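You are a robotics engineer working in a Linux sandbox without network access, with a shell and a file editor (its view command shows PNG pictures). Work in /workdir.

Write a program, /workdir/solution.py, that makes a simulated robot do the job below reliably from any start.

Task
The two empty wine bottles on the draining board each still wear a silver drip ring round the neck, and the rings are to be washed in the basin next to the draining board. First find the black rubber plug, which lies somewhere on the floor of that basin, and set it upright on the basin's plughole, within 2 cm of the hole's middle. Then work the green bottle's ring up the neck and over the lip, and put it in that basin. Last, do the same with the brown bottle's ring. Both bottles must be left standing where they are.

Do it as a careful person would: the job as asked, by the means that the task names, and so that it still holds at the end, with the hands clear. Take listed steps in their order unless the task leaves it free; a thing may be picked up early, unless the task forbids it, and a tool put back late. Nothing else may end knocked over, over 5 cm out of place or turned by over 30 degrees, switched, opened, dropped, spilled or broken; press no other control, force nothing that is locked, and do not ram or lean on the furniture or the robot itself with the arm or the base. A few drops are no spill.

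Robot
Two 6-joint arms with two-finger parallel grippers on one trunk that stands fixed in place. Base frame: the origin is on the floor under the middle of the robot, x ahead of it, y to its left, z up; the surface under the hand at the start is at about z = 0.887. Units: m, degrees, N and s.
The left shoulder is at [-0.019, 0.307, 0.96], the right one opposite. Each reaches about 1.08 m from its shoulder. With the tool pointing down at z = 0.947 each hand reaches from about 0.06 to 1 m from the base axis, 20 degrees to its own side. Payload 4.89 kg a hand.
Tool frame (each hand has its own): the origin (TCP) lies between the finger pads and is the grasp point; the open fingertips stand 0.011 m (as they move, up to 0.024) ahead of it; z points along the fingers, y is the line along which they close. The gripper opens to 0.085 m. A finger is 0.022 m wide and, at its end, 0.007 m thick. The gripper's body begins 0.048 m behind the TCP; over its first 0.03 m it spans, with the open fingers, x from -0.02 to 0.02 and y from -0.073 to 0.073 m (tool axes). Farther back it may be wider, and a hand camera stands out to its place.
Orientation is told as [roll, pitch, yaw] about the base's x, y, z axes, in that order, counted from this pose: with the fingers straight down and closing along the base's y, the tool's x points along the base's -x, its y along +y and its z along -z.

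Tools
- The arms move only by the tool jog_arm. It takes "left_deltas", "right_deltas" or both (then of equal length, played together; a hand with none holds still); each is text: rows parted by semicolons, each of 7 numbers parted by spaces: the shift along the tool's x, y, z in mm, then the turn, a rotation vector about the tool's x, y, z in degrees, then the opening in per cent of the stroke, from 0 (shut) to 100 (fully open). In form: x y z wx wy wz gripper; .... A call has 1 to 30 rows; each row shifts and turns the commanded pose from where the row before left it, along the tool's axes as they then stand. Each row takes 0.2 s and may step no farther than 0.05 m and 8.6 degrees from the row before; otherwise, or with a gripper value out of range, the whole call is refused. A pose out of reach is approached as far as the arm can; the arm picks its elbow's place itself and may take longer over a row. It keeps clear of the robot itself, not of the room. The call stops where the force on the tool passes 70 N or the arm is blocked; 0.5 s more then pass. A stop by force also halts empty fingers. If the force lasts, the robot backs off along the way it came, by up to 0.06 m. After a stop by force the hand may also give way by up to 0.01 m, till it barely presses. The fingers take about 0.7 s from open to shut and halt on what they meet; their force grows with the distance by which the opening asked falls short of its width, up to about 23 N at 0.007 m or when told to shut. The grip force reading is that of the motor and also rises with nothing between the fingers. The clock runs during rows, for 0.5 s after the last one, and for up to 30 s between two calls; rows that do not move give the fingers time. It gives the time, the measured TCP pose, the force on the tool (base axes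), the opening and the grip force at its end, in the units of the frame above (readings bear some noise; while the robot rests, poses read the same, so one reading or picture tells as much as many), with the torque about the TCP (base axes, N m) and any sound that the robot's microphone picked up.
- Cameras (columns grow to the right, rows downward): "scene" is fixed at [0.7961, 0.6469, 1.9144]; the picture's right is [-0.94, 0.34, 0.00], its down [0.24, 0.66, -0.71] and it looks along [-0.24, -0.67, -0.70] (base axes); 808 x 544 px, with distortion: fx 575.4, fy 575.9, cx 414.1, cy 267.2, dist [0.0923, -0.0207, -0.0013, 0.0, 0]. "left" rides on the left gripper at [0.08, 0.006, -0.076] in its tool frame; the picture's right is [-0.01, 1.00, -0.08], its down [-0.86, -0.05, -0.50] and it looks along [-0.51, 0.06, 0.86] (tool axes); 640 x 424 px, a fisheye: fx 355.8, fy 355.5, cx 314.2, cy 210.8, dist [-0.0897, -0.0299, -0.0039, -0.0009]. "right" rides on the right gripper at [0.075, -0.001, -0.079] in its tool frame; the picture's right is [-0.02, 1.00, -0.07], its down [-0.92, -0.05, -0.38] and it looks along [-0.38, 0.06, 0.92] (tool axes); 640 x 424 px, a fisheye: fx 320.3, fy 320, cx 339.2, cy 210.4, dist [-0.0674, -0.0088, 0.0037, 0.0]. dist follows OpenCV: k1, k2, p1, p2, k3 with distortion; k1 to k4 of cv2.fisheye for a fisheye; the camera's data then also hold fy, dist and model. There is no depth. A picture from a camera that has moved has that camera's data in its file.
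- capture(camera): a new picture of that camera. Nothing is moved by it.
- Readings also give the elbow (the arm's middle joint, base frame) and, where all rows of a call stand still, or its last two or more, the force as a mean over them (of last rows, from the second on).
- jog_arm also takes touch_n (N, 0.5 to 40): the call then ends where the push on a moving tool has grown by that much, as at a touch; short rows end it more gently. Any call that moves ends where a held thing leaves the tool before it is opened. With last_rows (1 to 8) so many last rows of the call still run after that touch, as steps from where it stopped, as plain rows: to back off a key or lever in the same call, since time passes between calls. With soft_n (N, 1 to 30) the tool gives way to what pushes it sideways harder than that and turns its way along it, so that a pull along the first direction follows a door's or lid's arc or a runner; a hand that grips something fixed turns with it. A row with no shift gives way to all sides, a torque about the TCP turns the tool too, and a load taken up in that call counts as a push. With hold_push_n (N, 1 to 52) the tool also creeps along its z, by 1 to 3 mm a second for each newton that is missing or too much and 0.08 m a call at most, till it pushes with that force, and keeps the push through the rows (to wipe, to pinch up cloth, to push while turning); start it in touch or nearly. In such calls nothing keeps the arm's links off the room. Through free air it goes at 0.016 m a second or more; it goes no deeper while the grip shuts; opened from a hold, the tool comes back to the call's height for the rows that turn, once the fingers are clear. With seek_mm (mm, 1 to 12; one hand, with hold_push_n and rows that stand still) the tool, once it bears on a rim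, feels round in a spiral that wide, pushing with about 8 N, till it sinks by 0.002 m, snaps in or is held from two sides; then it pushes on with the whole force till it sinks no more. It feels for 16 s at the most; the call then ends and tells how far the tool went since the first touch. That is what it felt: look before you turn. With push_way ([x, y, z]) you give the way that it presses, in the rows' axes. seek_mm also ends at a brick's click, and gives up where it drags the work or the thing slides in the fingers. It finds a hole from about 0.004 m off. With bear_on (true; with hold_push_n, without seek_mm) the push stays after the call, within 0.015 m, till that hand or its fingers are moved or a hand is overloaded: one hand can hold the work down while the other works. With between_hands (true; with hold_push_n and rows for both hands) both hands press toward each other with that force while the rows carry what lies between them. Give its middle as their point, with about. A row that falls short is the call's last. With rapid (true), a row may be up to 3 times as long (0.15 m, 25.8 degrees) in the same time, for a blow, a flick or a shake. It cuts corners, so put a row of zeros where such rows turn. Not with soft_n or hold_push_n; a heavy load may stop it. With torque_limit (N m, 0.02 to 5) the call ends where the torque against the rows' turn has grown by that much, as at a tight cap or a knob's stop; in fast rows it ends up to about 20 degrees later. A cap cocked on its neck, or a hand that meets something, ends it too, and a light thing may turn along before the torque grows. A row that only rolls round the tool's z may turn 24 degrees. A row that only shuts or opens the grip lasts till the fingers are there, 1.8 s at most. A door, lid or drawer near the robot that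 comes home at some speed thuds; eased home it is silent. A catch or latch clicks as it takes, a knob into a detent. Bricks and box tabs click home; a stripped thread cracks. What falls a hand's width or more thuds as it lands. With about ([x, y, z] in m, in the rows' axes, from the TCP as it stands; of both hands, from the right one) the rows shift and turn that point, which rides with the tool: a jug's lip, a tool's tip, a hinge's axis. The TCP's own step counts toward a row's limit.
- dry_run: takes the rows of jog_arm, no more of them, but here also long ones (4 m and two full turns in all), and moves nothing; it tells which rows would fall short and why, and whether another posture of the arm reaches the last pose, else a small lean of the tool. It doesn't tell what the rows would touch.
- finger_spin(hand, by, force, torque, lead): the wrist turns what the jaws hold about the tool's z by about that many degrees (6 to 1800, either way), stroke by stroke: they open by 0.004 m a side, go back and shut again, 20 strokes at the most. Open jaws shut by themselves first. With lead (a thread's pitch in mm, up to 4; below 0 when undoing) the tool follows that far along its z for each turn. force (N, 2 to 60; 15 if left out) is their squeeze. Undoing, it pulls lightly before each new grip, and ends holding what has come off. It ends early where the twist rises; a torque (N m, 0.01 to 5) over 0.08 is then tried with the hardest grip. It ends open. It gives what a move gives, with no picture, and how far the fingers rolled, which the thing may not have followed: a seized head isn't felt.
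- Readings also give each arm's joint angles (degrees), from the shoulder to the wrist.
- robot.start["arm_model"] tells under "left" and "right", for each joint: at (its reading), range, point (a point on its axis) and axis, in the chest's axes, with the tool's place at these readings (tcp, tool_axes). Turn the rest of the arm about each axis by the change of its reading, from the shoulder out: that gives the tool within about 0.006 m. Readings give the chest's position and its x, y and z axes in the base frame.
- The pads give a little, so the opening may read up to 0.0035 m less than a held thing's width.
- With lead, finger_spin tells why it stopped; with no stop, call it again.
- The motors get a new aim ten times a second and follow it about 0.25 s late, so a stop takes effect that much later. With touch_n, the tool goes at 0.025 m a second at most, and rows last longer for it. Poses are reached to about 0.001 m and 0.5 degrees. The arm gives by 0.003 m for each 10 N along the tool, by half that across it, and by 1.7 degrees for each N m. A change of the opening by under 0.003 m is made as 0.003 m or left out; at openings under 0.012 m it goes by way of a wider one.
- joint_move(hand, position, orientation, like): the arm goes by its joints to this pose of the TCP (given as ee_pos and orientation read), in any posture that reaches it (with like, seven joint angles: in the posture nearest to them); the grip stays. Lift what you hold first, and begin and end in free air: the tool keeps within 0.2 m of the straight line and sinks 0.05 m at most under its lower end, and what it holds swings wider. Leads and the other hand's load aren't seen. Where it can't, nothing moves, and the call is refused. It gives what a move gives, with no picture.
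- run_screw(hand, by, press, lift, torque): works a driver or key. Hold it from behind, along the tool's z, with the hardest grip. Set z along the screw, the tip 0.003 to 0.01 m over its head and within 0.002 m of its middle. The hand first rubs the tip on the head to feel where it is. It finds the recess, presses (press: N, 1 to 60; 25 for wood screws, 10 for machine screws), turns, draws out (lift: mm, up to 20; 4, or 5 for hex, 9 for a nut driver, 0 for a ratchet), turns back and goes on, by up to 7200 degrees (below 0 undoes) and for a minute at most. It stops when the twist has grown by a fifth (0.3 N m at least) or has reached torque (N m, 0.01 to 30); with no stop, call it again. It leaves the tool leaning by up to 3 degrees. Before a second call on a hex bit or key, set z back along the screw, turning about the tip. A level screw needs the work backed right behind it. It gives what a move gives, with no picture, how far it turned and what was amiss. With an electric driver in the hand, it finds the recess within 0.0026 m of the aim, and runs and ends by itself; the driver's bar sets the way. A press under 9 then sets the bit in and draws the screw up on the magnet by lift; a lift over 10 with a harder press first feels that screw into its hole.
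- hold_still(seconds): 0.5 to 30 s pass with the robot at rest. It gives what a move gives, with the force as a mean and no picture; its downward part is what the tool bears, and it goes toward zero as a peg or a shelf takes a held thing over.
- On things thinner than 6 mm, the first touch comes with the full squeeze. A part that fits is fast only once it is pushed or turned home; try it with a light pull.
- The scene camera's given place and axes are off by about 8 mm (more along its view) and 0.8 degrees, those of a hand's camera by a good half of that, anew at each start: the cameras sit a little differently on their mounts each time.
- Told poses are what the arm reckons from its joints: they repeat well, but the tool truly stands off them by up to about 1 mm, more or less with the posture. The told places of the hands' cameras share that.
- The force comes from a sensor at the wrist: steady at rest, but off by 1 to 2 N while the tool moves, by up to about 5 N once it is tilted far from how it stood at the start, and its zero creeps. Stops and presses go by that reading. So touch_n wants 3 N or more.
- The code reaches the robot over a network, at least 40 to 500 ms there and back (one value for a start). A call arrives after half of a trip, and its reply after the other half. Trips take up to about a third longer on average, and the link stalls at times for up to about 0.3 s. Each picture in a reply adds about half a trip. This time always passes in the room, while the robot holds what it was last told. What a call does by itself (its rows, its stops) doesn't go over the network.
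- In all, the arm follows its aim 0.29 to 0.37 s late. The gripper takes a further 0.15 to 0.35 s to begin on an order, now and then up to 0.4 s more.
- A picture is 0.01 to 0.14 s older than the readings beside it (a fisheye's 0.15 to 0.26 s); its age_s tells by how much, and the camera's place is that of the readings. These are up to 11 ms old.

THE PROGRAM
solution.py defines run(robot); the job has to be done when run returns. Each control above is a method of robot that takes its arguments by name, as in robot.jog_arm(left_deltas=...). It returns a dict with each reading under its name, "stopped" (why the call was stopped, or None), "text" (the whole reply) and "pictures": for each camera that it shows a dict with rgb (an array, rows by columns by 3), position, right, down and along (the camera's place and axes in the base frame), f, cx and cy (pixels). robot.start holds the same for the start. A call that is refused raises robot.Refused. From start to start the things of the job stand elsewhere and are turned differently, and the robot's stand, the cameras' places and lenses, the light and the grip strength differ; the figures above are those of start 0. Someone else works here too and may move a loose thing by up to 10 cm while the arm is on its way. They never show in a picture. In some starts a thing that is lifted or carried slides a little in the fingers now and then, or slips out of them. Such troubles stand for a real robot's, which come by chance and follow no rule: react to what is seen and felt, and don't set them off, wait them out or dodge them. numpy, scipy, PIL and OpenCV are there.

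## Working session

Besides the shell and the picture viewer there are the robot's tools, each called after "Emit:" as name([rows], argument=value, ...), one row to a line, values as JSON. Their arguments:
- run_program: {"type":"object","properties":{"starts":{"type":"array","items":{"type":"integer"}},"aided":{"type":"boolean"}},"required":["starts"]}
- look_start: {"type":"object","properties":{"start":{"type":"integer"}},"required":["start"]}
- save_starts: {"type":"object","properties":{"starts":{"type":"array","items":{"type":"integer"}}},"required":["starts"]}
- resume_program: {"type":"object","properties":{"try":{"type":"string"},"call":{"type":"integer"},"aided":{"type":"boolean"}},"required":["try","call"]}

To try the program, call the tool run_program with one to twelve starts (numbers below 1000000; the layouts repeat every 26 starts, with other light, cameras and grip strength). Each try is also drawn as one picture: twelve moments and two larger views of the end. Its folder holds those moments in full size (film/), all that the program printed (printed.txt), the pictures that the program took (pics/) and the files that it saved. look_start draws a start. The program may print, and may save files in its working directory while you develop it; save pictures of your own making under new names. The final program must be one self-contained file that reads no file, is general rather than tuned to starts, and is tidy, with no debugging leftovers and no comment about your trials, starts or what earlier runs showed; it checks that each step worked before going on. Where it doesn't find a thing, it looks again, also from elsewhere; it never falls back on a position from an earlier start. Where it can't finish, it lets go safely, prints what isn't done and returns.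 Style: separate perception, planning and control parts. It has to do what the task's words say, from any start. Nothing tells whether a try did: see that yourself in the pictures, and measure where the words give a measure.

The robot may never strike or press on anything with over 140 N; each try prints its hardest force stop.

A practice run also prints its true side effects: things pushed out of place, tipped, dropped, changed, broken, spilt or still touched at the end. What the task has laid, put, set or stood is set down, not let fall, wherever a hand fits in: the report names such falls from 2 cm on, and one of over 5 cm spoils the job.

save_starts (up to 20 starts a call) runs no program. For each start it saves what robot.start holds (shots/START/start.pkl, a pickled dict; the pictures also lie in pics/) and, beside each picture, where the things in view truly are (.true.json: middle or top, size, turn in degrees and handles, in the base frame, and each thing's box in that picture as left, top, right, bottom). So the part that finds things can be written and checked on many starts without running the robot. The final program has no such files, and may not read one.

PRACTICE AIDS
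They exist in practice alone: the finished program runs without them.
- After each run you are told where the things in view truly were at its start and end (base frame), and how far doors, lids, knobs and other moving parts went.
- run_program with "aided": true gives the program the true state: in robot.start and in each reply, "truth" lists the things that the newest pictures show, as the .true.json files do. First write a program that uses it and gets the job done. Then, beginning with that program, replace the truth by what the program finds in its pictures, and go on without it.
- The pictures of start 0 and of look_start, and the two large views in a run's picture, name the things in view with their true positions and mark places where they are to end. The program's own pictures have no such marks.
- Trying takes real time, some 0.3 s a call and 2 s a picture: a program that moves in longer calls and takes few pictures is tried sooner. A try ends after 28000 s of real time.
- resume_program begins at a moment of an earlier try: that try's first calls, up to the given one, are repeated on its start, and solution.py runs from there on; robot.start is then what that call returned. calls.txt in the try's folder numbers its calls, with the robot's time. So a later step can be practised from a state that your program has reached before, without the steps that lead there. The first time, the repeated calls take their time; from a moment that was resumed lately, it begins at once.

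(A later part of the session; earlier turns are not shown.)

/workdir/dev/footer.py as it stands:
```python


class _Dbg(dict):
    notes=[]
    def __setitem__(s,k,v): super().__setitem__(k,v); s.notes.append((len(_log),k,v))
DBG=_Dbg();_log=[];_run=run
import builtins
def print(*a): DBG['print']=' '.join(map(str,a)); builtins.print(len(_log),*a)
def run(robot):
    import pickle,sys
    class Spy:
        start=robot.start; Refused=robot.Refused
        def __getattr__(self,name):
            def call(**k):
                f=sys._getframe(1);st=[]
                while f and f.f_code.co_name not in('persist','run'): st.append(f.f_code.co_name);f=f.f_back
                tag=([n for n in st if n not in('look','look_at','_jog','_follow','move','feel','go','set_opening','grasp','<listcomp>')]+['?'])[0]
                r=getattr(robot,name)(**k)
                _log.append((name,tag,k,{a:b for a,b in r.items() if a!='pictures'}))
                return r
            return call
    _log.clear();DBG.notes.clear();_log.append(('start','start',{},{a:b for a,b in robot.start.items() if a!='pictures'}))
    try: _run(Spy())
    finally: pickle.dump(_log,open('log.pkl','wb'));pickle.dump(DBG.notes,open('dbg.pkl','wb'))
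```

```bash
cd /workdir; ls; wc -l parts/*.py; cat build.py; cat dev/patch_drop.py
```

```text
build.py
dev
parts
pics
runs
shots
solution.py
start0
  100 parts/10_geometry.py
   74 parts/15_things.py
  126 parts/20_views.py
  141 parts/30_sink.py
   58 parts/32_plug.py
  128 parts/34_bottles.py
   65 parts/36_rings.py
  367 parts/40_planning.py
   96 parts/50_control.py
  373 parts/60_job.py
 1528 total
import sys,glob
src=''.join(open(f).read() for f in sorted(glob.glob('/workdir/parts/*.py')))
if sys.argv[1]=='final': src=''.join(l for l in src.splitlines(True) if 'DBG' not in l)
else: src+=''.join(open(f).read() for f in sys.argv[2:])+open('/workdir/dev/footer.py').read()
compile(src,'s','exec');open('/workdir/solution.py','w').write(src);print(len(src.splitlines()),'lines')

_SINKS=[(75,2),(79,8),(78,16),(78,-6),(74,11),(73,1),(75,-4),(81,3),(79,1),(79,-4),(81,9),(67,15),(73,10),(74,5),(78,6),(77,8)]
def _layout(job): return int(np.argmin(np.linalg.norm(np.array(_SINKS)-100*job.sink.frame.p[:2],axis=1)))
_put=Job.put_ring;_dropped=[]
def _put_ring(self,hand):
    k=_layout(self)
    if len(_dropped)<2 and len(self.rings_in_basin) not in _dropped:
        _dropped.append(len(self.rings_in_basin));mode=5 if len(_dropped)==1 else k%4
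        to=unit((self.hole-hand.aim.p)*(1,1,0))
        if mode==0: hand.move([hand.aim.shifted(0.003*to)])
        if mode==1: hand.move([hand.aim.shifted(0.0*to)])
        if mode==2: hand.move([hand.aim.shifted(0.10*to)])
        if mode==3: hand.move([hand.aim.shifted(0.008*to)])
        if mode==5:
            tilt=np.degrees(np.arctan2(-hand.aim.R[2, 0], -hand.aim.R[2, 2]))-85
            spots=self.sink.frame.to_base([(x,y,0) for y in (-.4,-.33,-.5) for x in np.linspace(-.15,.15,7)]);spots=spots[away_from(spots,[b.foot for b in self.bottles.values()],.10)]
            for sp in spots:
                g,put=self.planner(hand).best_of([Pose(sp+.024*UP,tool_axes(y,tilt)).backed(RING_AHEAD) for y in range(-180,180,15)],(0,.03,HOVER),RING_OPENING)[0]
                if g>.02: break
            self.go(hand,put.raised(HOVER));hand.move([put],.01)
        print('DROP mode',mode)
        hand.set_opening(0.07)
        if mode==5: hand.move([put.raised(HOVER)])
        hand.set_opening(0.0)
        raise Setback("what the fingers held slipped out")
    _put(self,hand)
Job.put_ring=_put_ring
_pm=Planner.plug_move
def _plug_move(self,plug,goal,tilts=None):
    if tilts: return _pm(self,plug,goal,(10,18,26))
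    g,a,b=_pm(self,plug,goal);return min(g,0.006),a,b
Planner.plug_move=_plug_move
_tp=Job.take_plug;_pd=[]
def _take_plug(self,hand,pick):
    _tp(self,hand,pick)
    if not _pd and not camera_low(pick):
        _pd.append(1);left=(0.012,0.022,0.032,0.045)[_layout(self)%4];d=(self.hole-self.plug)*(1,1,0)
        hand.move([hand.aim.raised(.018)]);hand.move([hand.aim.shifted(d-left*unit(d))],.02);print('PLUG DROP',left)
        self.let_go(hand,KNOB_OPENING);raise Setback("what the fingers held slipped out")
Job.take_plug=_take_plug
```

```bash
cd /workdir; cat parts/50_control.py parts/60_job.py
```

```text
# ========================================================================= control

class Setback(Exception):
    """A step didn't work; the job may try it again."""


class Hand:
    """One arm's commanded pose and opening, its readings and camera, and the calls that move it."""

    def __init__(self, robot, name):
        self.robot, self.name, self.reading = robot, name, robot.start
        chest = Pose(np.array(robot.start["chest position"]), np.array(robot.start["chest axes"]).T)
        self.arm, self.camera = Arm(robot.start["arm_model"][name], chest), HandCamera()
        self.aim, self.opening = self.pose, min(self.width, STROKE)
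        self.first_view = self.camera.view(robot.start["pictures"][name], self.pose, self.width)

    @property
    def pose(self):
        turn = Rotation.from_euler("xyz", self.reading[self.name + "_orientation"], degrees=True)
        return Pose(np.array(self.reading[self.name + "_ee_pos"]), turn.as_matrix() @ TOOL_DOWN)

    @property
    def width(self):
        return self.reading[self.name + "_width"]

    @property
    def holding(self):
        return self.opening == 0 and self.width > 0.008

    def look(self):
        picture = self.robot.capture(camera=self.name)["pictures"][self.name]
        return self.camera.view(picture, self.pose, self.width)

    def move(self, poses, step=0.045):
        """Go straight from pose to pose through free air and come to rest."""
        self._follow(poses, step, rest=2)

    def feel(self, poses, step, force):
        """Go slowly and stop at a touch. Tells whether there was one."""
        return self._follow(poses, step, rest=2, touch_n=force)

    def set_opening(self, opening):
        self.opening = opening
        self._follow([], 1.0, rest=3)

    def grasp(self, name, least, most):
        """Shut the fingers on a thing whose width lies in that range."""
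        self.set_opening(0.0)
        width = self.width
        if not least < width < most:
            raise Setback(f"the fingers shut to {1000 * width:.0f} mm, so they don't hold the {name}")

    def _follow(self, poses, step, rest, **options):
        aims = [self.aim]
        for pose in poses:
            aims += aims[-1].steps_to(pose, step, 8.3)
        aims += [aims[-1]] * rest
        for first in range(0, len(aims) - 1, 30):
            was_holding = self.holding and bool(poses)
            reached = first + self._jog(aims[first:first + 31], options)
            stopped = self.reading["stopped"] or ""
            if "left the tool" in stopped or (was_holding and not self.holding):
                self._jog([self.aim] * 4, {})
                raise Setback("what the fingers held slipped out")
            touched = "as was asked" in stopped
            astray = np.linalg.norm(self.aim.p - self.pose.p) > 0.012
            if "leant on" in self.reading["text"] or astray or (stopped and not touched):
                self._jog(self._way_back(aims[:reached + 1]), {})
                raise Setback(f"the {self.name} arm was held back on its way")
            if touched:
                return True
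        return False

    def _way_back(self, aims):
        way = [self.aim]
        for aim in aims[::-1]:
            way += way[-1].steps_to(aim, 0.02, 8.3)
            if np.linalg.norm(aim.p - self.aim.p) > 0.03:
                break
        return way[:31]

    def _jog(self, aims, options):
        """One call through these aims, the first being the present one. Returns the last one passed."""
        rows = [" ".join(f"{v:.3f}" for v in (*1000 * a.to_local(b.p), *a.turn_to(b), 100 * self.opening / STROKE))
                for a, b in zip(aims, aims[1:])]
        self.reading = self.robot.jog_arm(**{self.name + "_deltas": ";".join(rows)}, **options)
        stopped, measured = self.reading["stopped"], self.pose
        if not stopped:
            self.aim = measured if "now the measured one" in self.reading["text"] else aims[-1]
            return len(rows)
        line = [(k, pose) for k, (a, b) in enumerate(zip(aims, aims[1:])) for pose in a.steps_to(b, 0.0003, 1)]
        passed, nearest = min(line, key=lambda point: np.linalg.norm(point[1].p - measured.p))
        self.aim = nearest if "on the row's line" in stopped else measured
        return passed


# ============================================================================= job

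PLUG_CENTRED, PLUG_NEAR_ENOUGH = 0.006, 0.014
OTHER_ANGLES = (0, 20, -20, 35, -35, 10, -10)


class Job:
    """The steps of the task, each checked, and what is known of the room."""

    def __init__(self, robot):
        self.robot = robot
        self.left, self.right = Hand(robot, "left"), Hand(robot, "right")
        self.sink, self.hole, self.plug = None, None, None
        self.bottles, self.board_views, self.rings_in_basin = {}, [], []

    # ---- getting about

    def other(self, hand):
        return self.left if hand is self.right else self.right

    def planner(self, hand, reaching_for=None, other_parked=False):
        other = self.other(hand)
        rods = other.arm.rods(other.arm.parked() if other_parked else other.aim)
        for colour, bottle in self.bottles.items():
            rods += bottle_rods(replace(bottle, height=0.45 * bottle.height) if colour == reaching_for else bottle)
        return Planner(hand.arm, Room(self.sink, [] if len(self.bottles) == 2 else [Room.UNSEEN_BOARD], rods))

    def go(self, hand, goal):
        path = self.planner(hand).route(hand.aim, goal, max(hand.width, hand.opening))
        if path is None:
            raise Setback(f"the {hand.name} arm has no clear way")
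        hand.move(path)

    def park(self, hand):
        if np.linalg.norm(hand.aim.p - hand.arm.parked().p) > 0.01:
            self.go(hand, hand.arm.parked())

    def look_at(self, hand, target, distance, yaw, tilt):
        pose = self.planner(hand).viewpoint(hand.camera.in_tool, target, distance, yaw, tilt)
        if pose is None:
            raise Setback(f"the {hand.name} hand has no clear place to look from")
        hand.opening = STROKE
        self.go(hand, pose)
        return hand.look()

    def better_hand(self, first, *plans):
        """(hand, *result) of the first hand and plan whose result has a fair gap, else of the roomiest."""
        needed, choice = LEAST_GAP, None
        for plan, hand in product(plans, (first, self.other(first))):
            gap, *result = plan(hand)
            if gap >= needed:
                needed, choice = gap + 0.003, (hand, *result)
            if gap >= FAIR_GAP:
                break
        if choice is None:
            raise Setback("neither arm has room to take it")
        self.park(self.other(choice[0]))
        return choice

    # ---- looking round

    def survey_sink(self, turn):
        views = [self.left.first_view, self.right.first_view]
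        if turn:
            views = [self.glance(hand, turn) for hand in (self.left, self.right)]
        rough = self.sink or find_sink(views + [View(self.robot.start["pictures"]["scene"])])
        self.sink = rough and fit_sink(views, rough)
        if self.sink is None:
            raise Setback("the basin isn't in sight")
        views = []
        for depth, distance, yaw, tilt in ((0, 0.36, 0, -8), (BASIN_DEPTH, 0.33, -30, -20)):
            target = self.sink.frame.p - depth * UP
            views.append(self.look_at(self.left, target, distance, self.sink.yaw + yaw + turn, tilt))
            sink = fit_sink(views, self.sink)
            if sink is None:
                raise Setback("the basin's rim isn't clear from above")
            self.sink, self.hole = sink, sink.hole
        self.note_plug(views)

    def glance(self, hand, turn):
        """A view with the hand turned on the spot."""
        before = hand.aim
        hand.move([Pose(before.p, turn_z(turn) @ before.R)])
        view = hand.look()
        hand.move([before])
        return view

    def survey_board(self, turn):
        board = self.sink.frame.to_base([0, -0.44, 0.13])
        views = []
        for yaw in (-20, 15, 45, -45):
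            views.append(self.look_at(self.right, board, 0.56, self.sink.yaw + yaw + turn / 2, 25))
            bottles = {colour: measure_bottle(views, self.sink, colour) for colour in ("green", "brown")}
            if all(bottles.values()):
                self.bottles, self.board_views = bottles, views
                return
        raise Setback("not both bottles are seen standing on the draining board")

    def survey_basin(self, hand, turn):
        """Two new views of the basin's floor, and the plug and the rings on it."""
        def open_floor(points):
            taken = [self.hole] if self.plug is None else [self.hole, self.plug]
            return (self.sink.inset(points) > 0.035) & away_from(points, taken, 0.03)

        facing = bearing(hand.arm.base, self.hole) + turn
        views = [self.look_at(hand, self.hole, 0.45, facing + yaw, tilt) for yaw, tilt in ((0, -8), (20, -28))]
        self.note_plug(views)
        self.rings_in_basin = find_loose_rings(views, self.sink.hole, BASIN_HALF[0], open_floor)

    def note_plug(self, views):
        found = (find_plug(view, self.sink) for view in views[::-1])
        self.plug = next((plug for plug in found if plug is not None), None)

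    # ---- the plug

    def plug_distance(self, place):
        """How far from this place the plug was at the last look."""
        if self.plug is None:
            raise Setback("the plug isn't in sight")
        return flat_distance(self.plug, place)

    def seat_plug(self, within, turn):
        """Bring the plug that near to the hole's middle; after some tries, near enough will do."""
        within = within if turn in OTHER_ANGLES[:3] else PLUG_NEAR_ENOUGH
        if turn:
            self.park(self.right)
            self.survey_basin(self.left, turn)
        for _ in range(2):
            if self.plug_distance(self.hole) > within:
                self.carry_plug()
        if self.plug_distance(self.hole) > within:
            raise Setback(f"the plug sits {1000 * self.plug_distance(self.hole):.0f} mm off the hole's middle")

    def carry_plug(self):
        """Set the plug on the hole or, where no one grip has room for that, beside it."""
        def onto_hole(hand):
            return self.planner(hand, other_parked=True).plug_move(self.plug, self.hole + UP * STRAINER_Z)

        def nearer(hand):
            return self.planner(hand, other_parked=True).plug_move_nearer(self.plug, self.hole)

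        away = self.plug_distance(self.hole)
        hand, pick, put = self.better_hand(self.left, *([onto_hole, nearer] if away > 0.085 else [onto_hole]))
        hand.opening = KNOB_OPENING
        if away > 0.05 and flat_distance(put.p, self.hole) < 0.02:
            self.go(hand, put.raised(HOVER))
            self.hole = fit_hole(hand.look(), self.sink.hole)
            put = grip_on_knob(self.hole + UP * STRAINER_Z, put.R)
        self.take_plug(hand, pick)
        try:
            carried = put.raised(0.04 if self.rings_in_basin else PLUG_LIFT)
            hand.move([hand.aim.at_height(carried.p[2])], step=0.008)
            hand.move([carried], step=0.02)
            hand.feel([put.raised(-0.008)], step=0.0015, force=3.5)
        finally:
            self.let_go(hand, KNOB_OPENING)
        self.note_plug([hand.look()])

    def take_plug(self, hand, pick):
        """Come down on the knob, looking from above and again at the last moment, and grip it."""
        expected, slack = self.plug, 0.012 if camera_low(pick) else 0.004
        self.go(hand, pick.raised(HOVER))
        self.note_plug([hand.look()])
        if self.plug_distance(expected) > slack + 0.002:
            raise Setback("the plug isn't where it was")
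        try:
            pick = grip_on_knob(self.plug, pick.R)
            hand.move([pick.raised(0.035)], step=0.01)
            if hand.feel([pick], step=0.004, force=5):
                raise Setback("the fingers met something above the plug")
            last = find_plug(hand.look(), self.sink)
            if last is not None and self.plug_distance(last) > slack:
                raise Setback("the plug isn't where it was")
            hand.grasp("plug's knob", 0.013, 0.026)
        except Setback:
            self.let_go(hand, KNOB_OPENING)
            raise

    @staticmethod
    def let_go(hand, opening):
        hand.set_opening(opening)
        hand.move([hand.aim.raised(HOVER)], step=0.015)

    # ---- the rings

    def move_ring(self, colour, count, turn):
        """Bring this bottle's ring into the basin, where it makes `count` rings."""
        if not (self.left.holding or self.right.holding):
            self.park(self.left)
            self.survey_board(turn)
            if turn and not find_ring_on(self.board_views, self.bottles[colour]):
                self.survey_basin(self.right, turn)
                if len(self.rings_in_basin) >= count:
                    return
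            self.fetch_ring(colour, turn)
        hand = self.left if self.left.holding else self.right
        self.put_ring(hand)
        self.survey_basin(hand, 0)
        if len(self.rings_in_basin) < count:
            raise Setback("the ring isn't seen in the basin")

    def fetch_ring(self, colour, turn):
        def plan(hand):
            gap, yaw, tilt = self.planner(hand, colour, other_parked=True).ring_grip(self.bottles[colour])
            return min(gap, self.room_to_put(hand, grip_on_ring(self.bottles[colour], yaw, tilt))), yaw, tilt

        hand, yaw, tilt = self.better_hand(self.right, plan)
        bottle = self.measure_ring(hand, self.bottles[colour], yaw, tilt, turn)
        if bottle:
            self.grip_ring(hand, bottle, grip_on_ring(bottle, yaw, tilt))
            self.work_ring_off(hand, bottle)
        else:
            self.pick_up(self.search_counter(turn))

    def room_to_put(self, hand, grip):
        """The gap for setting a ring down in the basin; never under the least, since it can be handed on."""
        gap, _ = self.planner(hand, other_parked=True).ring_put(grip, free_floor(self.sink, self.rings_in_basin))
        return max(gap, LEAST_GAP)

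    def measure_ring(self, hand, bottle, yaw, tilt, turn):
        """The bottle and its ring from close by, ending at the stand-off; None if its neck is bare."""
        views = [self.look_at(hand, bottle.ring - 0.03 * UP, 0.28, yaw + side + turn / 2, 42) for side in (-35, 35)]
        bottle = self.refitted(bottle, views)
        self.go(hand, stood_off(grip_on_ring(bottle, yaw, tilt)))
        views.append(hand.look())
        return find_ring_on(views, self.refitted(bottle, views))

    def refitted(self, bottle, views):
        fitted, shares = fit_bottle(views, bottle)
        DBG['refit'] = shares
        if np.mean(shares) < 0.42 or flat_distance(fitted.foot, bottle.foot) > 0.015:
            raise Setback(f"the {bottle.colour} bottle isn't where it was")
        self.bottles[bottle.colour] = fitted
        return fitted

    def grip_ring(self, hand, bottle, grip):
        """Come in level, making sure twice that the bottle stands between the fingers, and grip."""
        across = grip.R[:, 1]
        try:
            for share, step in ((0.4, 0.02), (0.0, 0.012)):
                hand.move([stood_off(grip, share)], step)
                shift = bottle_shift(hand.look(), bottle)
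                if shift is None or abs(dot(shift, across)) > 0.005 or np.hypot(*shift[:2]) > 0.01:
                    raise Setback(f"the {bottle.colour} bottle isn't where it was")
            hand.move([grip.shifted(across * dot(shift + grip.p - hand.pose.p, across))])
            hand.set_opening(0.056)
            hand.grasp("ring", 0.035, 0.054)
        except Setback:
            self.back_out(hand)
            raise

    def work_ring_off(self, hand, bottle):
        """Slide the ring up and over the lip; where it catches, ease it down and try a little aside."""
        grip = hand.aim
        try:
            for aside in (np.zeros(3), *(0.001 * level_circle(4)), *(0.0022 * level_circle(6))):
                way = grip.shifted(aside)
                under, at, over = (over_lip(way, bottle, by) for by in (-0.032, -0.008, OVER_LIP))
                if not hand.feel([under, at], step=0.004, force=3):
                    shift = bottle_shift(hand.look(), bottle, neck=(0.74, 0.77))
                    if (shift is None or shift[2] < 0.01) and not hand.feel([over], step=0.004, force=3):
                        return
                hand.move([hand.aim.at_height(min(hand.aim.p[2], under.p[2]))], step=0.003)
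            hand.feel([grip], step=0.003, force=3)
            raise Setback("the ring catches under the lip")
        except Setback:
            self.back_out(hand)
            raise

    @staticmethod
    def back_out(hand):
        hand.set_opening(STROKE)
        hand.move([stood_off(hand.aim, 0.8)], step=0.02)

    def put_ring(self, hand):
        """Set the ring on the basin's floor, or beside the basin if only the other arm gets in."""
        planner = self.planner(hand)
        gap, put = planner.ring_put(hand.aim, free_floor(self.sink, self.rings_in_basin))
        if gap < LEAST_GAP:
            gap, put = planner.ring_put(hand.aim, free_counter(self.sink, self.bottles.values()))
        if gap < LEAST_GAP:
            raise Setback("there is no room to set the ring down")
        self.go(hand, put.raised(HOVER))
        hand.move([put.raised(0.035)], step=0.012)
        for _ in range(2):
            if not hand.feel([put.raised(-0.008)], step=0.0015, force=3.5) or hand.aim.p[2] < put.p[2] + 0.008:
                break
        self.let_go(hand, RING_OPENING)

    def search_counter(self, turn):
        """A ring that lies loose on the counter."""
        def open_counter(points):
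            local = self.sink.frame.to_local(points)[..., :2]
            on_counter = np.all((local > COUNTER_LOW) & (local < COUNTER_HIGH - 0.03), axis=-1)
            return on_counter & (self.sink.inset(points) < 0.005)

        def look_past_bottles(*where):
            view = self.look_at(self.right, *where)
            for bottle in self.bottles.values():
                hide_bottle(view, bottle)
            return view

        self.park(self.left)
        for x, y, yaw, tilt in ((0, -0.42, 0, -5), (-0.1, -0.3, -25, -15), (0.1, -0.35, -30, 10),
                                (-0.1, -0.55, 25, -15), (0.12, -0.55, 30, 10), (-0.1, -0.05, 30, -10)):
            target = self.sink.frame.to_base([x, y, 0])
            wide = look_past_bottles(target, 0.52, self.sink.yaw + yaw + turn, tilt)
            for ring in find_loose_rings([wide], target, 0.32, open_counter, least=0.36)[:2]:
                spot = np.append(ring.middle[:2], self.sink.rim_z)
                close = look_past_bottles(spot, 0.35, bearing(self.right.arm.base, spot) + turn, -10)
                confirmed = find_loose_rings([wide, close], spot, 0.01, open_counter)
                if confirmed:
                    return confirmed[0]
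        raise Setback("the ring is neither on its bottle, nor in the basin, nor seen on the counter")

    def pick_up(self, ring):
        def plan(hand):
            gap, grip = self.planner(hand, other_parked=True).loose_grip(ring)
            return min(gap, self.room_to_put(hand, grip)), grip

        hand, grip = self.better_hand(self.right, plan)
        hand.opening = RING_OPENING
        self.go(hand, grip.raised(HOVER))
        seen = find_loose_rings([hand.look()], np.append(ring.middle[:2], self.sink.rim_z), 0.01,
                                lambda points: ~away_from(points, [ring.middle], 0.03))
        if not seen or flat_distance(seen[0].middle, ring.middle) > 0.012:
            raise Setback("the ring isn't where it was")
        grip = grip.shifted((seen[0].middle - ring.middle) * (1, 1, 0))
        try:
            if hand.feel([grip.raised(HOVER - 0.01), grip], step=0.003, force=3.5) and hand.aim.p[2] > grip.p[2] + 0.008:
                raise Setback("the fingers came down on the ring")
            hand.grasp("ring", 0.025, 0.056)
        except Setback:
            self.let_go(hand, RING_OPENING)
            raise
        hand.move([hand.aim.raised(HOVER)], step=0.015)

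    # ---- the whole

    def persist(self, name, step):
        """Try a step till it works, each time looking from another angle."""
        for turn in OTHER_ANGLES:
            try:
                step(turn)
                return True
            except (Setback, self.robot.Refused) as trouble:
                print(f"Setback in {name}: {trouble}")
        return False

    def withdraw(self, _):
        """Set down whatever is still held and take both hands out of the way."""
        for hand in sorted((self.left, self.right), key=lambda hand: hand.aim.p[2]):
            if hand.holding:
                self.put_ring(hand)
            self.park(hand)


def run(robot):
    job = Job(robot)
    steps = [("finding the basin", job.survey_sink),
             ("finding the bottles", job.survey_board),
             ("setting the plug on the plughole", partial(job.seat_plug, PLUG_CENTRED)),
             ("putting the green bottle's ring in the basin", partial(job.move_ring, "green", 1)),
             ("checking the plug", partial(job.seat_plug, PLUG_NEAR_ENOUGH)),
             ("putting the brown bottle's ring in the basin", partial(job.move_ring, "brown", 2)),
             ("checking the plug", partial(job.seat_plug, PLUG_NEAR_ENOUGH)),
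             ("checking that both bottles stand", job.survey_board)]
    while steps and job.persist(*steps[0]):
        steps.pop(0)
    undone = [name for name, _ in steps]
    if not job.persist("taking the hands away", job.withdraw):
        undone.append("taking the hands away")
    print("Not done: " + "; ".join(undone) + "." if undone else "Done: the plug is on and both rings are in the basin.")
```

```bash
cd /workdir; cat parts/10_geometry.py parts/15_things.py parts/20_views.py parts/32_plug.py parts/36_rings.py; cat dev/footer.py
```

```text
"""Plug the basin, then take the drip rings off the green and the brown bottle and put them in it.

Parts: geometry, perception (pictures -> places), planning (places -> clear arm paths),
control (paths -> robot calls) and the job. Units: metres, newtons, degrees; base frame.
"""
from dataclasses import dataclass, replace
from functools import partial
from itertools import product

import cv2
import numpy as np
from scipy import ndimage
from scipy.optimize import least_squares
from scipy.spatial.transform import Rotation

# ======================================================================== geometry

UP = np.array([0.0, 0.0, 1.0])
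TOOL_DOWN = np.diag([-1.0, 1.0, -1.0])


def unit(v):
    return v / (np.linalg.norm(v, axis=-1, keepdims=True) + 1e-12)


def dot(a, b):
    return np.sum(a * b, axis=-1)


def flat_distance(a, b):
    return float(np.hypot(a[0] - b[0], a[1] - b[1]))


def away_from(points, places, distance):
    """Whether each point is farther than that from all the places, seen from above."""
    gaps = np.asarray(points)[..., None, :2] - np.reshape(places, (-1, 3))[:, :2]
    return np.all(np.linalg.norm(gaps, axis=-1) > distance, axis=-1)


def bearing(origin, target):
    return float(np.degrees(np.arctan2(target[1] - origin[1], target[0] - origin[0])))


def heading(yaw):
    return np.array([np.cos(np.radians(yaw)), np.sin(np.radians(yaw)), 0.0])


def turn_z(yaw):
    c, s, _ = heading(yaw)
    return np.array([[c, -s, 0.0], [s, c, 0.0], [0.0, 0.0, 1.0]])


def tool_axes(yaw, tilt):
    """Fingers that close level and lean from straight down by `tilt` toward `yaw`."""
    c, s, _ = heading(tilt)
    return turn_z(yaw) @ np.array([[c, 0.0, -s], [0.0, 1.0, 0.0], [s, 0.0, c]]) @ TOOL_DOWN


def level_circle(count):
    a = np.arange(count) * 2 * np.pi / count
    return np.stack([np.cos(a), np.sin(a), np.zeros(count)], axis=1)


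@dataclass
class Pose:
    """A place and axes (the columns of R)."""
    p: np.ndarray
    R: np.ndarray

    def shifted(self, by):
        return Pose(self.p + by, self.R)

    def raised(self, by):
        return self.shifted(UP * by)

    def at_height(self, z):
        return self.raised(z - self.p[2])

    def backed(self, by):
        return self.shifted(-by * self.R[:, 2])

    def to_base(self, points):
        return np.asarray(points) @ self.R.T + self.p

    def to_local(self, points):
        return (np.asarray(points) - self.p) @ self.R

    def turn_to(self, other):
        """Rotation vector (degrees, own axes) that leads to the other's axes."""
        return Rotation.from_matrix(self.R.T @ other.R).as_rotvec(degrees=True)

    def steps_to(self, other, step, turn):
        """Evenly spaced poses on the straight way to `other`, the last being `other`."""
        w = self.turn_to(other)
        n = int(max(np.linalg.norm(other.p - self.p) / step, np.linalg.norm(w) / turn)) + 1
        share = np.arange(1, n + 1) / n
        turns = Rotation.from_rotvec(np.outer(share, w), degrees=True).as_matrix()
        return [Pose(self.p + s * (other.p - self.p), self.R @ t) for s, t in zip(share, turns)]


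# ========================================================================== things
# The sink's frame: origin in the middle of the basin at the height of its rim, x toward the
# wall, y away from the draining board. Sizes here are first guesses that perception refines.

COUNTER_Z = 0.887
BASIN_HALF = np.array([0.2204, 0.198])
BASIN_CORNER = 0.06
BASIN_DEPTH = 0.2405
NEXT_BASIN_Y = 0.44
COUNTER_LOW, COUNTER_HIGH = np.array([-0.305, -0.69]), np.array([0.35, 0.72])
PLUG_RADIUS, PLUG_EDGE_Z = 0.0334, 0.002
KNOB_RADIUS, KNOB_Z = 0.0093, 0.024
STRAINER_RADIUS, STRAINER_Z = 0.0372, 0.007
RING_RADIUS, RING_HEIGHT = 0.0218, 0.030


@dataclass
class Sink:
    frame: Pose

    @property
    def rim_z(self):
        return self.frame.p[2]

    @property
    def floor_z(self):
        return self.rim_z - BASIN_DEPTH

    @property
    def hole(self):
        return self.frame.p - UP * BASIN_DEPTH

    @property
    def yaw(self):
        return bearing((0, 0), self.frame.R[:, 0])

    def inset(self, points):
        """How far inside the basin's outline the points lie, seen from above."""
        d = np.abs(self.frame.to_local(points)[..., :2]) - (BASIN_HALF - BASIN_CORNER)
        return BASIN_CORNER - np.linalg.norm(np.maximum(d, 0), axis=-1) - np.minimum(d.max(axis=-1), 0)


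@dataclass
class Bottle:
    colour: str
    foot: np.ndarray
    height: float = 0.292
    radius: float = 0.0375
    neck_radius: float = 0.0135
    ring_level: float = 0.8

    def radius_at(self, z):
        return np.interp(z / self.height, (0.57, 0.775), (self.radius, self.neck_radius))

    @property
    def lip_radius(self):
        return 1.13 * self.neck_radius

    @property
    def top(self):
        return self.foot + UP * self.height

    @property
    def ring(self):
        return self.foot + UP * self.ring_level * self.height


@dataclass
class Ring:
    """A ring off its bottle, standing (axis up) or lying (axis level)."""
    middle: np.ndarray
    axis: np.ndarray


# ====================================================================== perception

class View:
    """A picture with its lens and its place; `mount` corrects the told place (mm, degrees)."""

    def __init__(self, picture, mount=None):
        axes = np.column_stack([picture["right"], picture["down"], picture["along"]])
        self.told = Pose(np.array(picture["position"], float), Rotation.from_matrix(axes).as_matrix())
        self.pose = self.told if mount is None else self.mounted(mount)
        self.focal = np.array([picture["f"], picture.get("fy", picture["f"])])
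        self.middle = np.array([picture["cx"], picture["cy"]])
        self.fisheye = picture.get("model") == "fisheye"
        self.dist = np.append(picture.get("dist", []), np.zeros(5))[:5]
        self.rgb = cv2.GaussianBlur(np.asarray(picture["rgb"], np.float32), (0, 0), 0.7)
        self.grey = self.rgb.mean(axis=2)
        self.shade = np.log(self.grey + 10.0)
        self.visible = self._lens_circle()

    def _lens_circle(self):
        labels, _ = ndimage.label(cv2.GaussianBlur(self.grey, (0, 0), 1.5) < 7)
        corners = labels[[0, 0, -1, -1], [0, -1, 0, -1]]
        outside = np.isin(labels, corners[corners > 0]).astype(np.uint8)
        return 1 - cv2.dilate(outside, np.ones((9, 9), np.uint8))

    def mounted(self, mount):
        turn = Rotation.from_rotvec(mount[3:], degrees=True).as_matrix()
        return Pose(self.told.to_base(mount[:3] / 1000), self.told.R @ turn)

    def project(self, points, pose=None):
        c = (pose or self.pose).to_local(points)
        k = self.dist
        if self.fisheye:
            r = np.hypot(c[..., 0], c[..., 1]) + 1e-12
            t = np.minimum(np.arctan2(r, c[..., 2]), 1.25)
            s = t * t
            bent = t * (1 + s * (k[0] + s * (k[1] + s * (k[2] + s * k[3]))))
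            plane = c[..., :2] * (np.where(t < 1.25, bent, 3.0) / r)[..., None]
        else:
            plane = np.clip(c[..., :2] / np.maximum(c[..., 2:], 1e-6), -1.4, 1.4)
            x, y, s = plane[..., 0], plane[..., 1], dot(plane, plane)
            skew = np.stack([2 * k[2] * x * y + k[3] * (s + 2 * x * x),
                             2 * k[3] * x * y + k[2] * (s + 2 * y * y)], axis=-1)
            plane = plane * (1 + s * (k[0] + s * (k[1] + s * k[4])))[..., None] + skew
        return plane * self.focal + self.middle

    def shows(self, pixels):
        height, width = self.grey.shape
        u, v = np.round(pixels[..., 0]).astype(int), np.round(pixels[..., 1]).astype(int)
        inside = (u >= 1) & (u < width - 1) & (v >= 1) & (v < height - 1)
        return inside & (self.visible[np.clip(v, 0, height - 1), np.clip(u, 0, width - 1)] > 0)

    def look_up(self, image, points):
        """The image's values at these points of the room, and whether each is in sight."""
        pixels = self.project(points)
        return sample(image, pixels), self.shows(pixels)

    def hide(self, corners):
        """Leave out the part of the picture that a convex thing with these corners covers."""
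        ahead = corners[unit(self.pose.to_local(corners))[:, 2] > 0.33]
        if len(ahead) >= 3:
            hull = cv2.convexHull(np.round(self.project(ahead)).astype(np.int32))
            cv2.fillConvexPoly(self.visible, hull, 0)


def sample(image, pixels):
    flat = pixels.reshape(-1, 2).astype(np.float32)
    grid = np.pad(flat, ((0, -len(flat) % 256), (0, 0))).reshape(-1, 256, 2)
    values = cv2.remap(image, grid, None, cv2.INTER_LINEAR, borderMode=cv2.BORDER_REPLICATE)
    return values.reshape(-1, *image.shape[2:])[:len(flat)].reshape(pixels.shape[:-1] + image.shape[2:])


@dataclass
class Curve:
    """Where a model expects an edge; `rise` is the step's sign toward its right side (0: either)."""
    view: View
    image: np.ndarray
    pixels: np.ndarray
    rise: float

    def normals(self):
        along = unit(np.gradient(self.pixels, axis=0))
        return np.stack([-along[:, 1], along[:, 0]], axis=1)

    def nearest_edges(self, reach):
        """For each point: the edge found across the curve, the normal, and the edge's weight."""
        normals = self.normals()
        offsets = np.arange(-reach - 1, reach + 1.01, 0.5)
        values = sample(self.image, self.pixels[:, None] + offsets[:, None] * normals[:, None])
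        slope, offsets = values[:, 2:] - values[:, :-2], offsets[1:-1]
        if slope.ndim == 3:
            slope = np.linalg.norm(slope, axis=2)
        slope = slope * self.rise if self.rise else np.abs(slope)
        best = np.argmax(slope * np.exp(-0.4 * (offsets / reach) ** 2), axis=1)
        inner = np.clip(best, 1, len(offsets) - 2)
        before, peak, after = (slope[np.arange(len(best)), inner + d] for d in (-1, 0, 1))
        between = np.clip(0.5 * (after - before) / np.maximum(2 * peak - before - after, 1e-9), -2, 2)
        edges = self.pixels + (offsets[inner] + 0.5 * between)[:, None] * normals
        weight = np.clip(peak / max(0.6 * np.percentile(peak, 75), 1e-6), 0, 1)
        return edges, normals, weight * (best == inner) * self.view.shows(edges)


def fit_outline(outline, guess, spread, reaches, start=None, slack=1.0):
    """Move a model's parameters till its curves lie on edges.

    Returns the parameters and, for each curve, the share of its points within `slack` pixels of an edge.
    """
    guess, spread = np.asarray(guess, float), np.asarray(spread, float)
    x = np.zeros(len(guess)) if start is None else (start - guess) / spread

    def gaps(x, edges, normals):
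        return dot(np.concatenate([c.pixels for c in outline(guess + x * spread)]) - edges, normals)

    def cost(x, edges, normals, weight, softness):
        gap = gaps(x, edges, normals)
        return np.append(weight * gap / (1 + (gap / softness) ** 2) ** 0.4, 0.7 * x)

    for reach in reaches:
        found = [curve.nearest_edges(reach) for curve in outline(guess + x * spread)]
        edges, normals, weight = (np.concatenate(part) for part in zip(*found))
        x = least_squares(cost, x, args=(edges, normals, weight, 0.3 * reach), method="lm", ftol=1e-4,
                          max_nfev=15 * (len(x) + 1)).x
    met = (np.abs(gaps(x, edges, normals)) < slack) & (weight > 0.25)
    shares = [part.mean() for part in np.split(met, np.cumsum([len(f[0]) for f in found])[:-1])]
    return guess + x * spread, np.array(shares)


def circle_map(view, grid, radius):
    ways, cell = level_circle(64), grid[1, 0, 0] - grid[0, 0, 0]
    return outline_map(edge_field(view, grid, 15 * cell), ways * radius / cell, ways)


def fit_hole(view, hole):
    """The plughole's middle, refined by the strainer's outline where a close view shows enough of it."""
    def outline(q):
        return [Curve(view, view.grey, view.project(np.append(q[:2], hole[2] + 0.002) + q[2] * level_circle(48)), 1)]

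    grid = level_grid(hole, 0.055, 0.001)
    near = np.linalg.norm(grid - hole, axis=-1) < 0.009
    _, middle = peak(circle_map(view, grid, STRAINER_RADIUS) * near, grid)
    q, shares = fit_outline(outline, [*middle[:2], STRAINER_RADIUS], [0.003, 0.003, 0.0005], (3, 2))
    DBG['hole'] = q, shares
    return np.append(q[:2], hole[2]) if shares[0] > 0.5 else hole


def plug_likeness(view, feet):
    """For each place, 0 to 1: a bright knob over a smooth disc that is darker than the floor."""
    def circles(z, radii):
        return view.look_up(view.shade, feet[:, None, None] + z * UP + np.multiply.outer(radii, level_circle(42)))

    knob, _ = circles(KNOB_Z, np.array([0.6, 0.7, 0.8, 0.9, 1.0, 1.35]) * KNOB_RADIUS)
    bright = np.clip((knob[:, :-1].max(axis=1) - knob[:, -1]) / 0.3, 0, 1).mean(axis=1)
    disc, disc_seen = circles(2 * PLUG_EDGE_Z, np.array([0.5, 0.65, 0.85]) * PLUG_RADIUS)
    floor, floor_seen = circles(0, np.array([1.2, 1.4]) * PLUG_RADIUS)
    seen = disc_seen.all(axis=1) & floor_seen.any(axis=1)
    step = np.clip(((floor * floor_seen).max(axis=1) - disc[:, 1:].max(axis=1)) / 0.2, -1, 1)
    darker = (step * seen).mean(axis=1) / np.maximum(seen.mean(axis=1), 0.6)
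    rough = np.median(np.abs(np.roll(disc, 3, axis=2) + np.roll(disc, -3, axis=2) - 2 * disc), axis=2).mean(axis=1)
    distance = np.minimum(np.linalg.norm(feet - view.pose.p, axis=1), 0.4)
    return bright * darker / (1 + (rough * distance / 0.06) ** 2)


def find_plug(view, sink):
    """The middle of the plug's foot, on the floor or on the strainer; or None."""
    grid = level_grid(sink.hole, 0.22, 0.001)
    raised = np.linalg.norm(grid - sink.hole, axis=-1) < PLUG_RADIUS
    knob = -np.where(raised, *(circle_map(view, grid + UP * (z + KNOB_Z), KNOB_RADIUS) for z in (STRAINER_Z, 0)))
    likely = (knob == ndimage.maximum_filter(knob, 9)) & (knob > 0.2) & (sink.inset(grid) > PLUG_RADIUS)
    if not likely.any():
        return None
    feet = grid[likely] + np.outer(raised[likely], UP * STRAINER_Z)
    score = np.sqrt(knob[likely]) * plug_likeness(view, feet)
    foot = feet[np.argmax(score)]
    DBG['plug'] = score.max(), np.append(0, score[np.linalg.norm(feet - foot, axis=-1) > 0.045]).max()
    if score.max() < 0.33:
        return None

    def outline(xy):
        parts = [(KNOB_Z, KNOB_RADIUS, -1)] + ([] if foot[2] > sink.floor_z else [(PLUG_EDGE_Z, PLUG_RADIUS, 1)])
        return [Curve(view, view.grey, view.project(np.append(xy, foot[2] + z) + radius * level_circle(40)), rise)
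                for z, radius, rise in parts]

    return np.append(fit_outline(outline, foot[:2], [0.002, 0.002], (4, 2))[0], foot[2])


# ---- rings off their bottles

def structure(shade, blur):
    """The structure tensor: the edges' doubled angle as a vector, and their strength."""
    down, right = np.gradient(shade)
    tensor = np.dstack([right ** 2 - down ** 2, 2 * right * down, right ** 2 + down ** 2])
    tensor = cv2.GaussianBlur(tensor, (0, 0), blur)
    return tensor[..., :2], tensor[..., 2]


def ring_likeness(view, grain, middles, axis):
    """For each of these close-set places, how well the picture's grain follows such a ring's rims and streaks."""
    def follows(points, runs):
        u, v = unit(view.project(middle + points + 0.001 * runs) - view.project(middle + points)).T
        found, seen = view.look_up(grain, middles[..., None, :] + points)
        return np.mean(seen * dot(found, np.stack([v * v - u * u, -2 * u * v], axis=1)), axis=-1)

    middle = middles.mean(axis=(0, 1))
    eye = unit(view.pose.p - middle)
    axis = axis if dot(axis, eye) >= 0 else -axis
    aside, end = unit(np.cross(axis, eye)), 0.5 * RING_HEIGHT * axis
    upper = RING_RADIUS * level_circle(24) @ np.array([np.cross(aside, axis), aside, axis])
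    near = dot(upper, eye) > -1e-6
    through = np.linalg.norm(upper + RING_HEIGHT * (eye / max(dot(axis, eye), 0.01) - axis), axis=1) < RING_RADIUS
    lower = upper[near | through]
    rims = follows(np.vstack([upper + end, lower - end]), unit(np.cross(axis, np.vstack([upper, lower]))))
    streaks = follows(np.vstack([upper[near] + along * end for along in (-0.4, 0.4)]), axis)
    side_on = 0.56 * (1 - dot(axis, eye) ** 2) ** 1.5
    return np.maximum(rims, 0.01) ** (1 - side_on) * np.maximum(streaks, 0.15) ** side_on


def fit_loose_ring(views, grains, spot):
    """(score, ring) for the ring that best fits on the surface near `spot`; the views may disagree a little."""
    fits = []
    for axis in [UP] + [heading(yaw) for yaw in range(0, 180, 12)]:
        middles = level_grid(spot + UP * (RING_HEIGHT / 2 if axis[2] else RING_RADIUS), 0.016, 0.002)
        scores = np.array([ring_likeness(view, grain, middles, axis) for view, grain in zip(views, grains)])
        score, middle = peak(np.mean(0.2 * scores + 0.8 * ndimage.maximum_filter(scores, (1, 3, 3)), axis=0), middles)
        fits.append((score, Ring(middle, axis)))
    return max(fits, key=lambda fit: fit[0])


def find_loose_rings(views, middle, half, allowed, least=0.43):
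    """The uncoloured rings on a level surface round `middle`, where `allowed(points)` holds; the surest first."""
    grid = level_grid(middle, half + 0.03, 0.002)
    corners, grains = 0, []
    for view in views:
        shade, seen = view.look_up(view.shade, grid + UP * RING_RADIUS)
        angle, strength = structure(shade, 7)
        corners = corners + seen * np.maximum(strength - np.linalg.norm(angle, axis=-1), 0) ** 0.25
        angle, strength = structure(view.shade, max(0.75, 0.3 / np.linalg.norm(view.pose.p - middle)))
        grains.append(angle / (strength[..., None] + 0.0002))
    corners, tiles = ndimage.maximum_filter(corners * allowed(grid), 13)[::13, ::13], grid[::13, ::13]
    spots = tiles[corners > 0][np.argsort(-corners[corners > 0])[:40]]
    colour = np.maximum(tint(views[-1], "green"), tint(views[-1], "brown"))
    rings = []
    DBG['loose'] = []
    for score, ring in sorted((fit_loose_ring(views, grains, spot) for spot in spots), key=lambda fit: -fit[0]):
        metal = views[-1].look_up(colour, ring.middle + 0.008 * level_circle(12))[0].mean() < 0.11
        if metal and allowed(ring.middle) and all(flat_distance(ring.middle, r.middle) > 0.035 for r in rings): DBG['loose'].append((score, ring))
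        if score > least and metal and allowed(ring.middle) and away_from(ring.middle, [r.middle for r in rings], 0.035):
            rings.append(ring)
    return rings




class _Dbg(dict):
    notes=[]
    def __setitem__(s,k,v): super().__setitem__(k,v); s.notes.append((len(_log),k,v))
DBG=_Dbg();_log=[];_run=run
import builtins
def print(*a): DBG['print']=' '.join(map(str,a)); builtins.print(len(_log),*a)
def run(robot):
    import pickle,sys
    class Spy:
        start=robot.start; Refused=robot.Refused
        def __getattr__(self,name):
            def call(**k):
                f=sys._getframe(1);st=[]
                while f and f.f_code.co_name not in('persist','run'): st.append(f.f_code.co_name);f=f.f_back
                tag=([n for n in st if n not in('look','look_at','_jog','_follow','move','feel','go','set_opening','grasp','<listcomp>')]+['?'])[0]
                r=getattr(robot,name)(**k)
                _log.append((name,tag,k,{a:b for a,b in r.items() if a!='pictures'}))
                return r
            return call
    _log.clear();DBG.notes.clear();_log.append(('start','start',{},{a:b for a,b in robot.start.items() if a!='pictures'}))
    try: _run(Spy())
    finally: pickle.dump(_log,open('log.pkl','wb'));pickle.dump(DBG.notes,open('dbg.pkl','wb'))
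```

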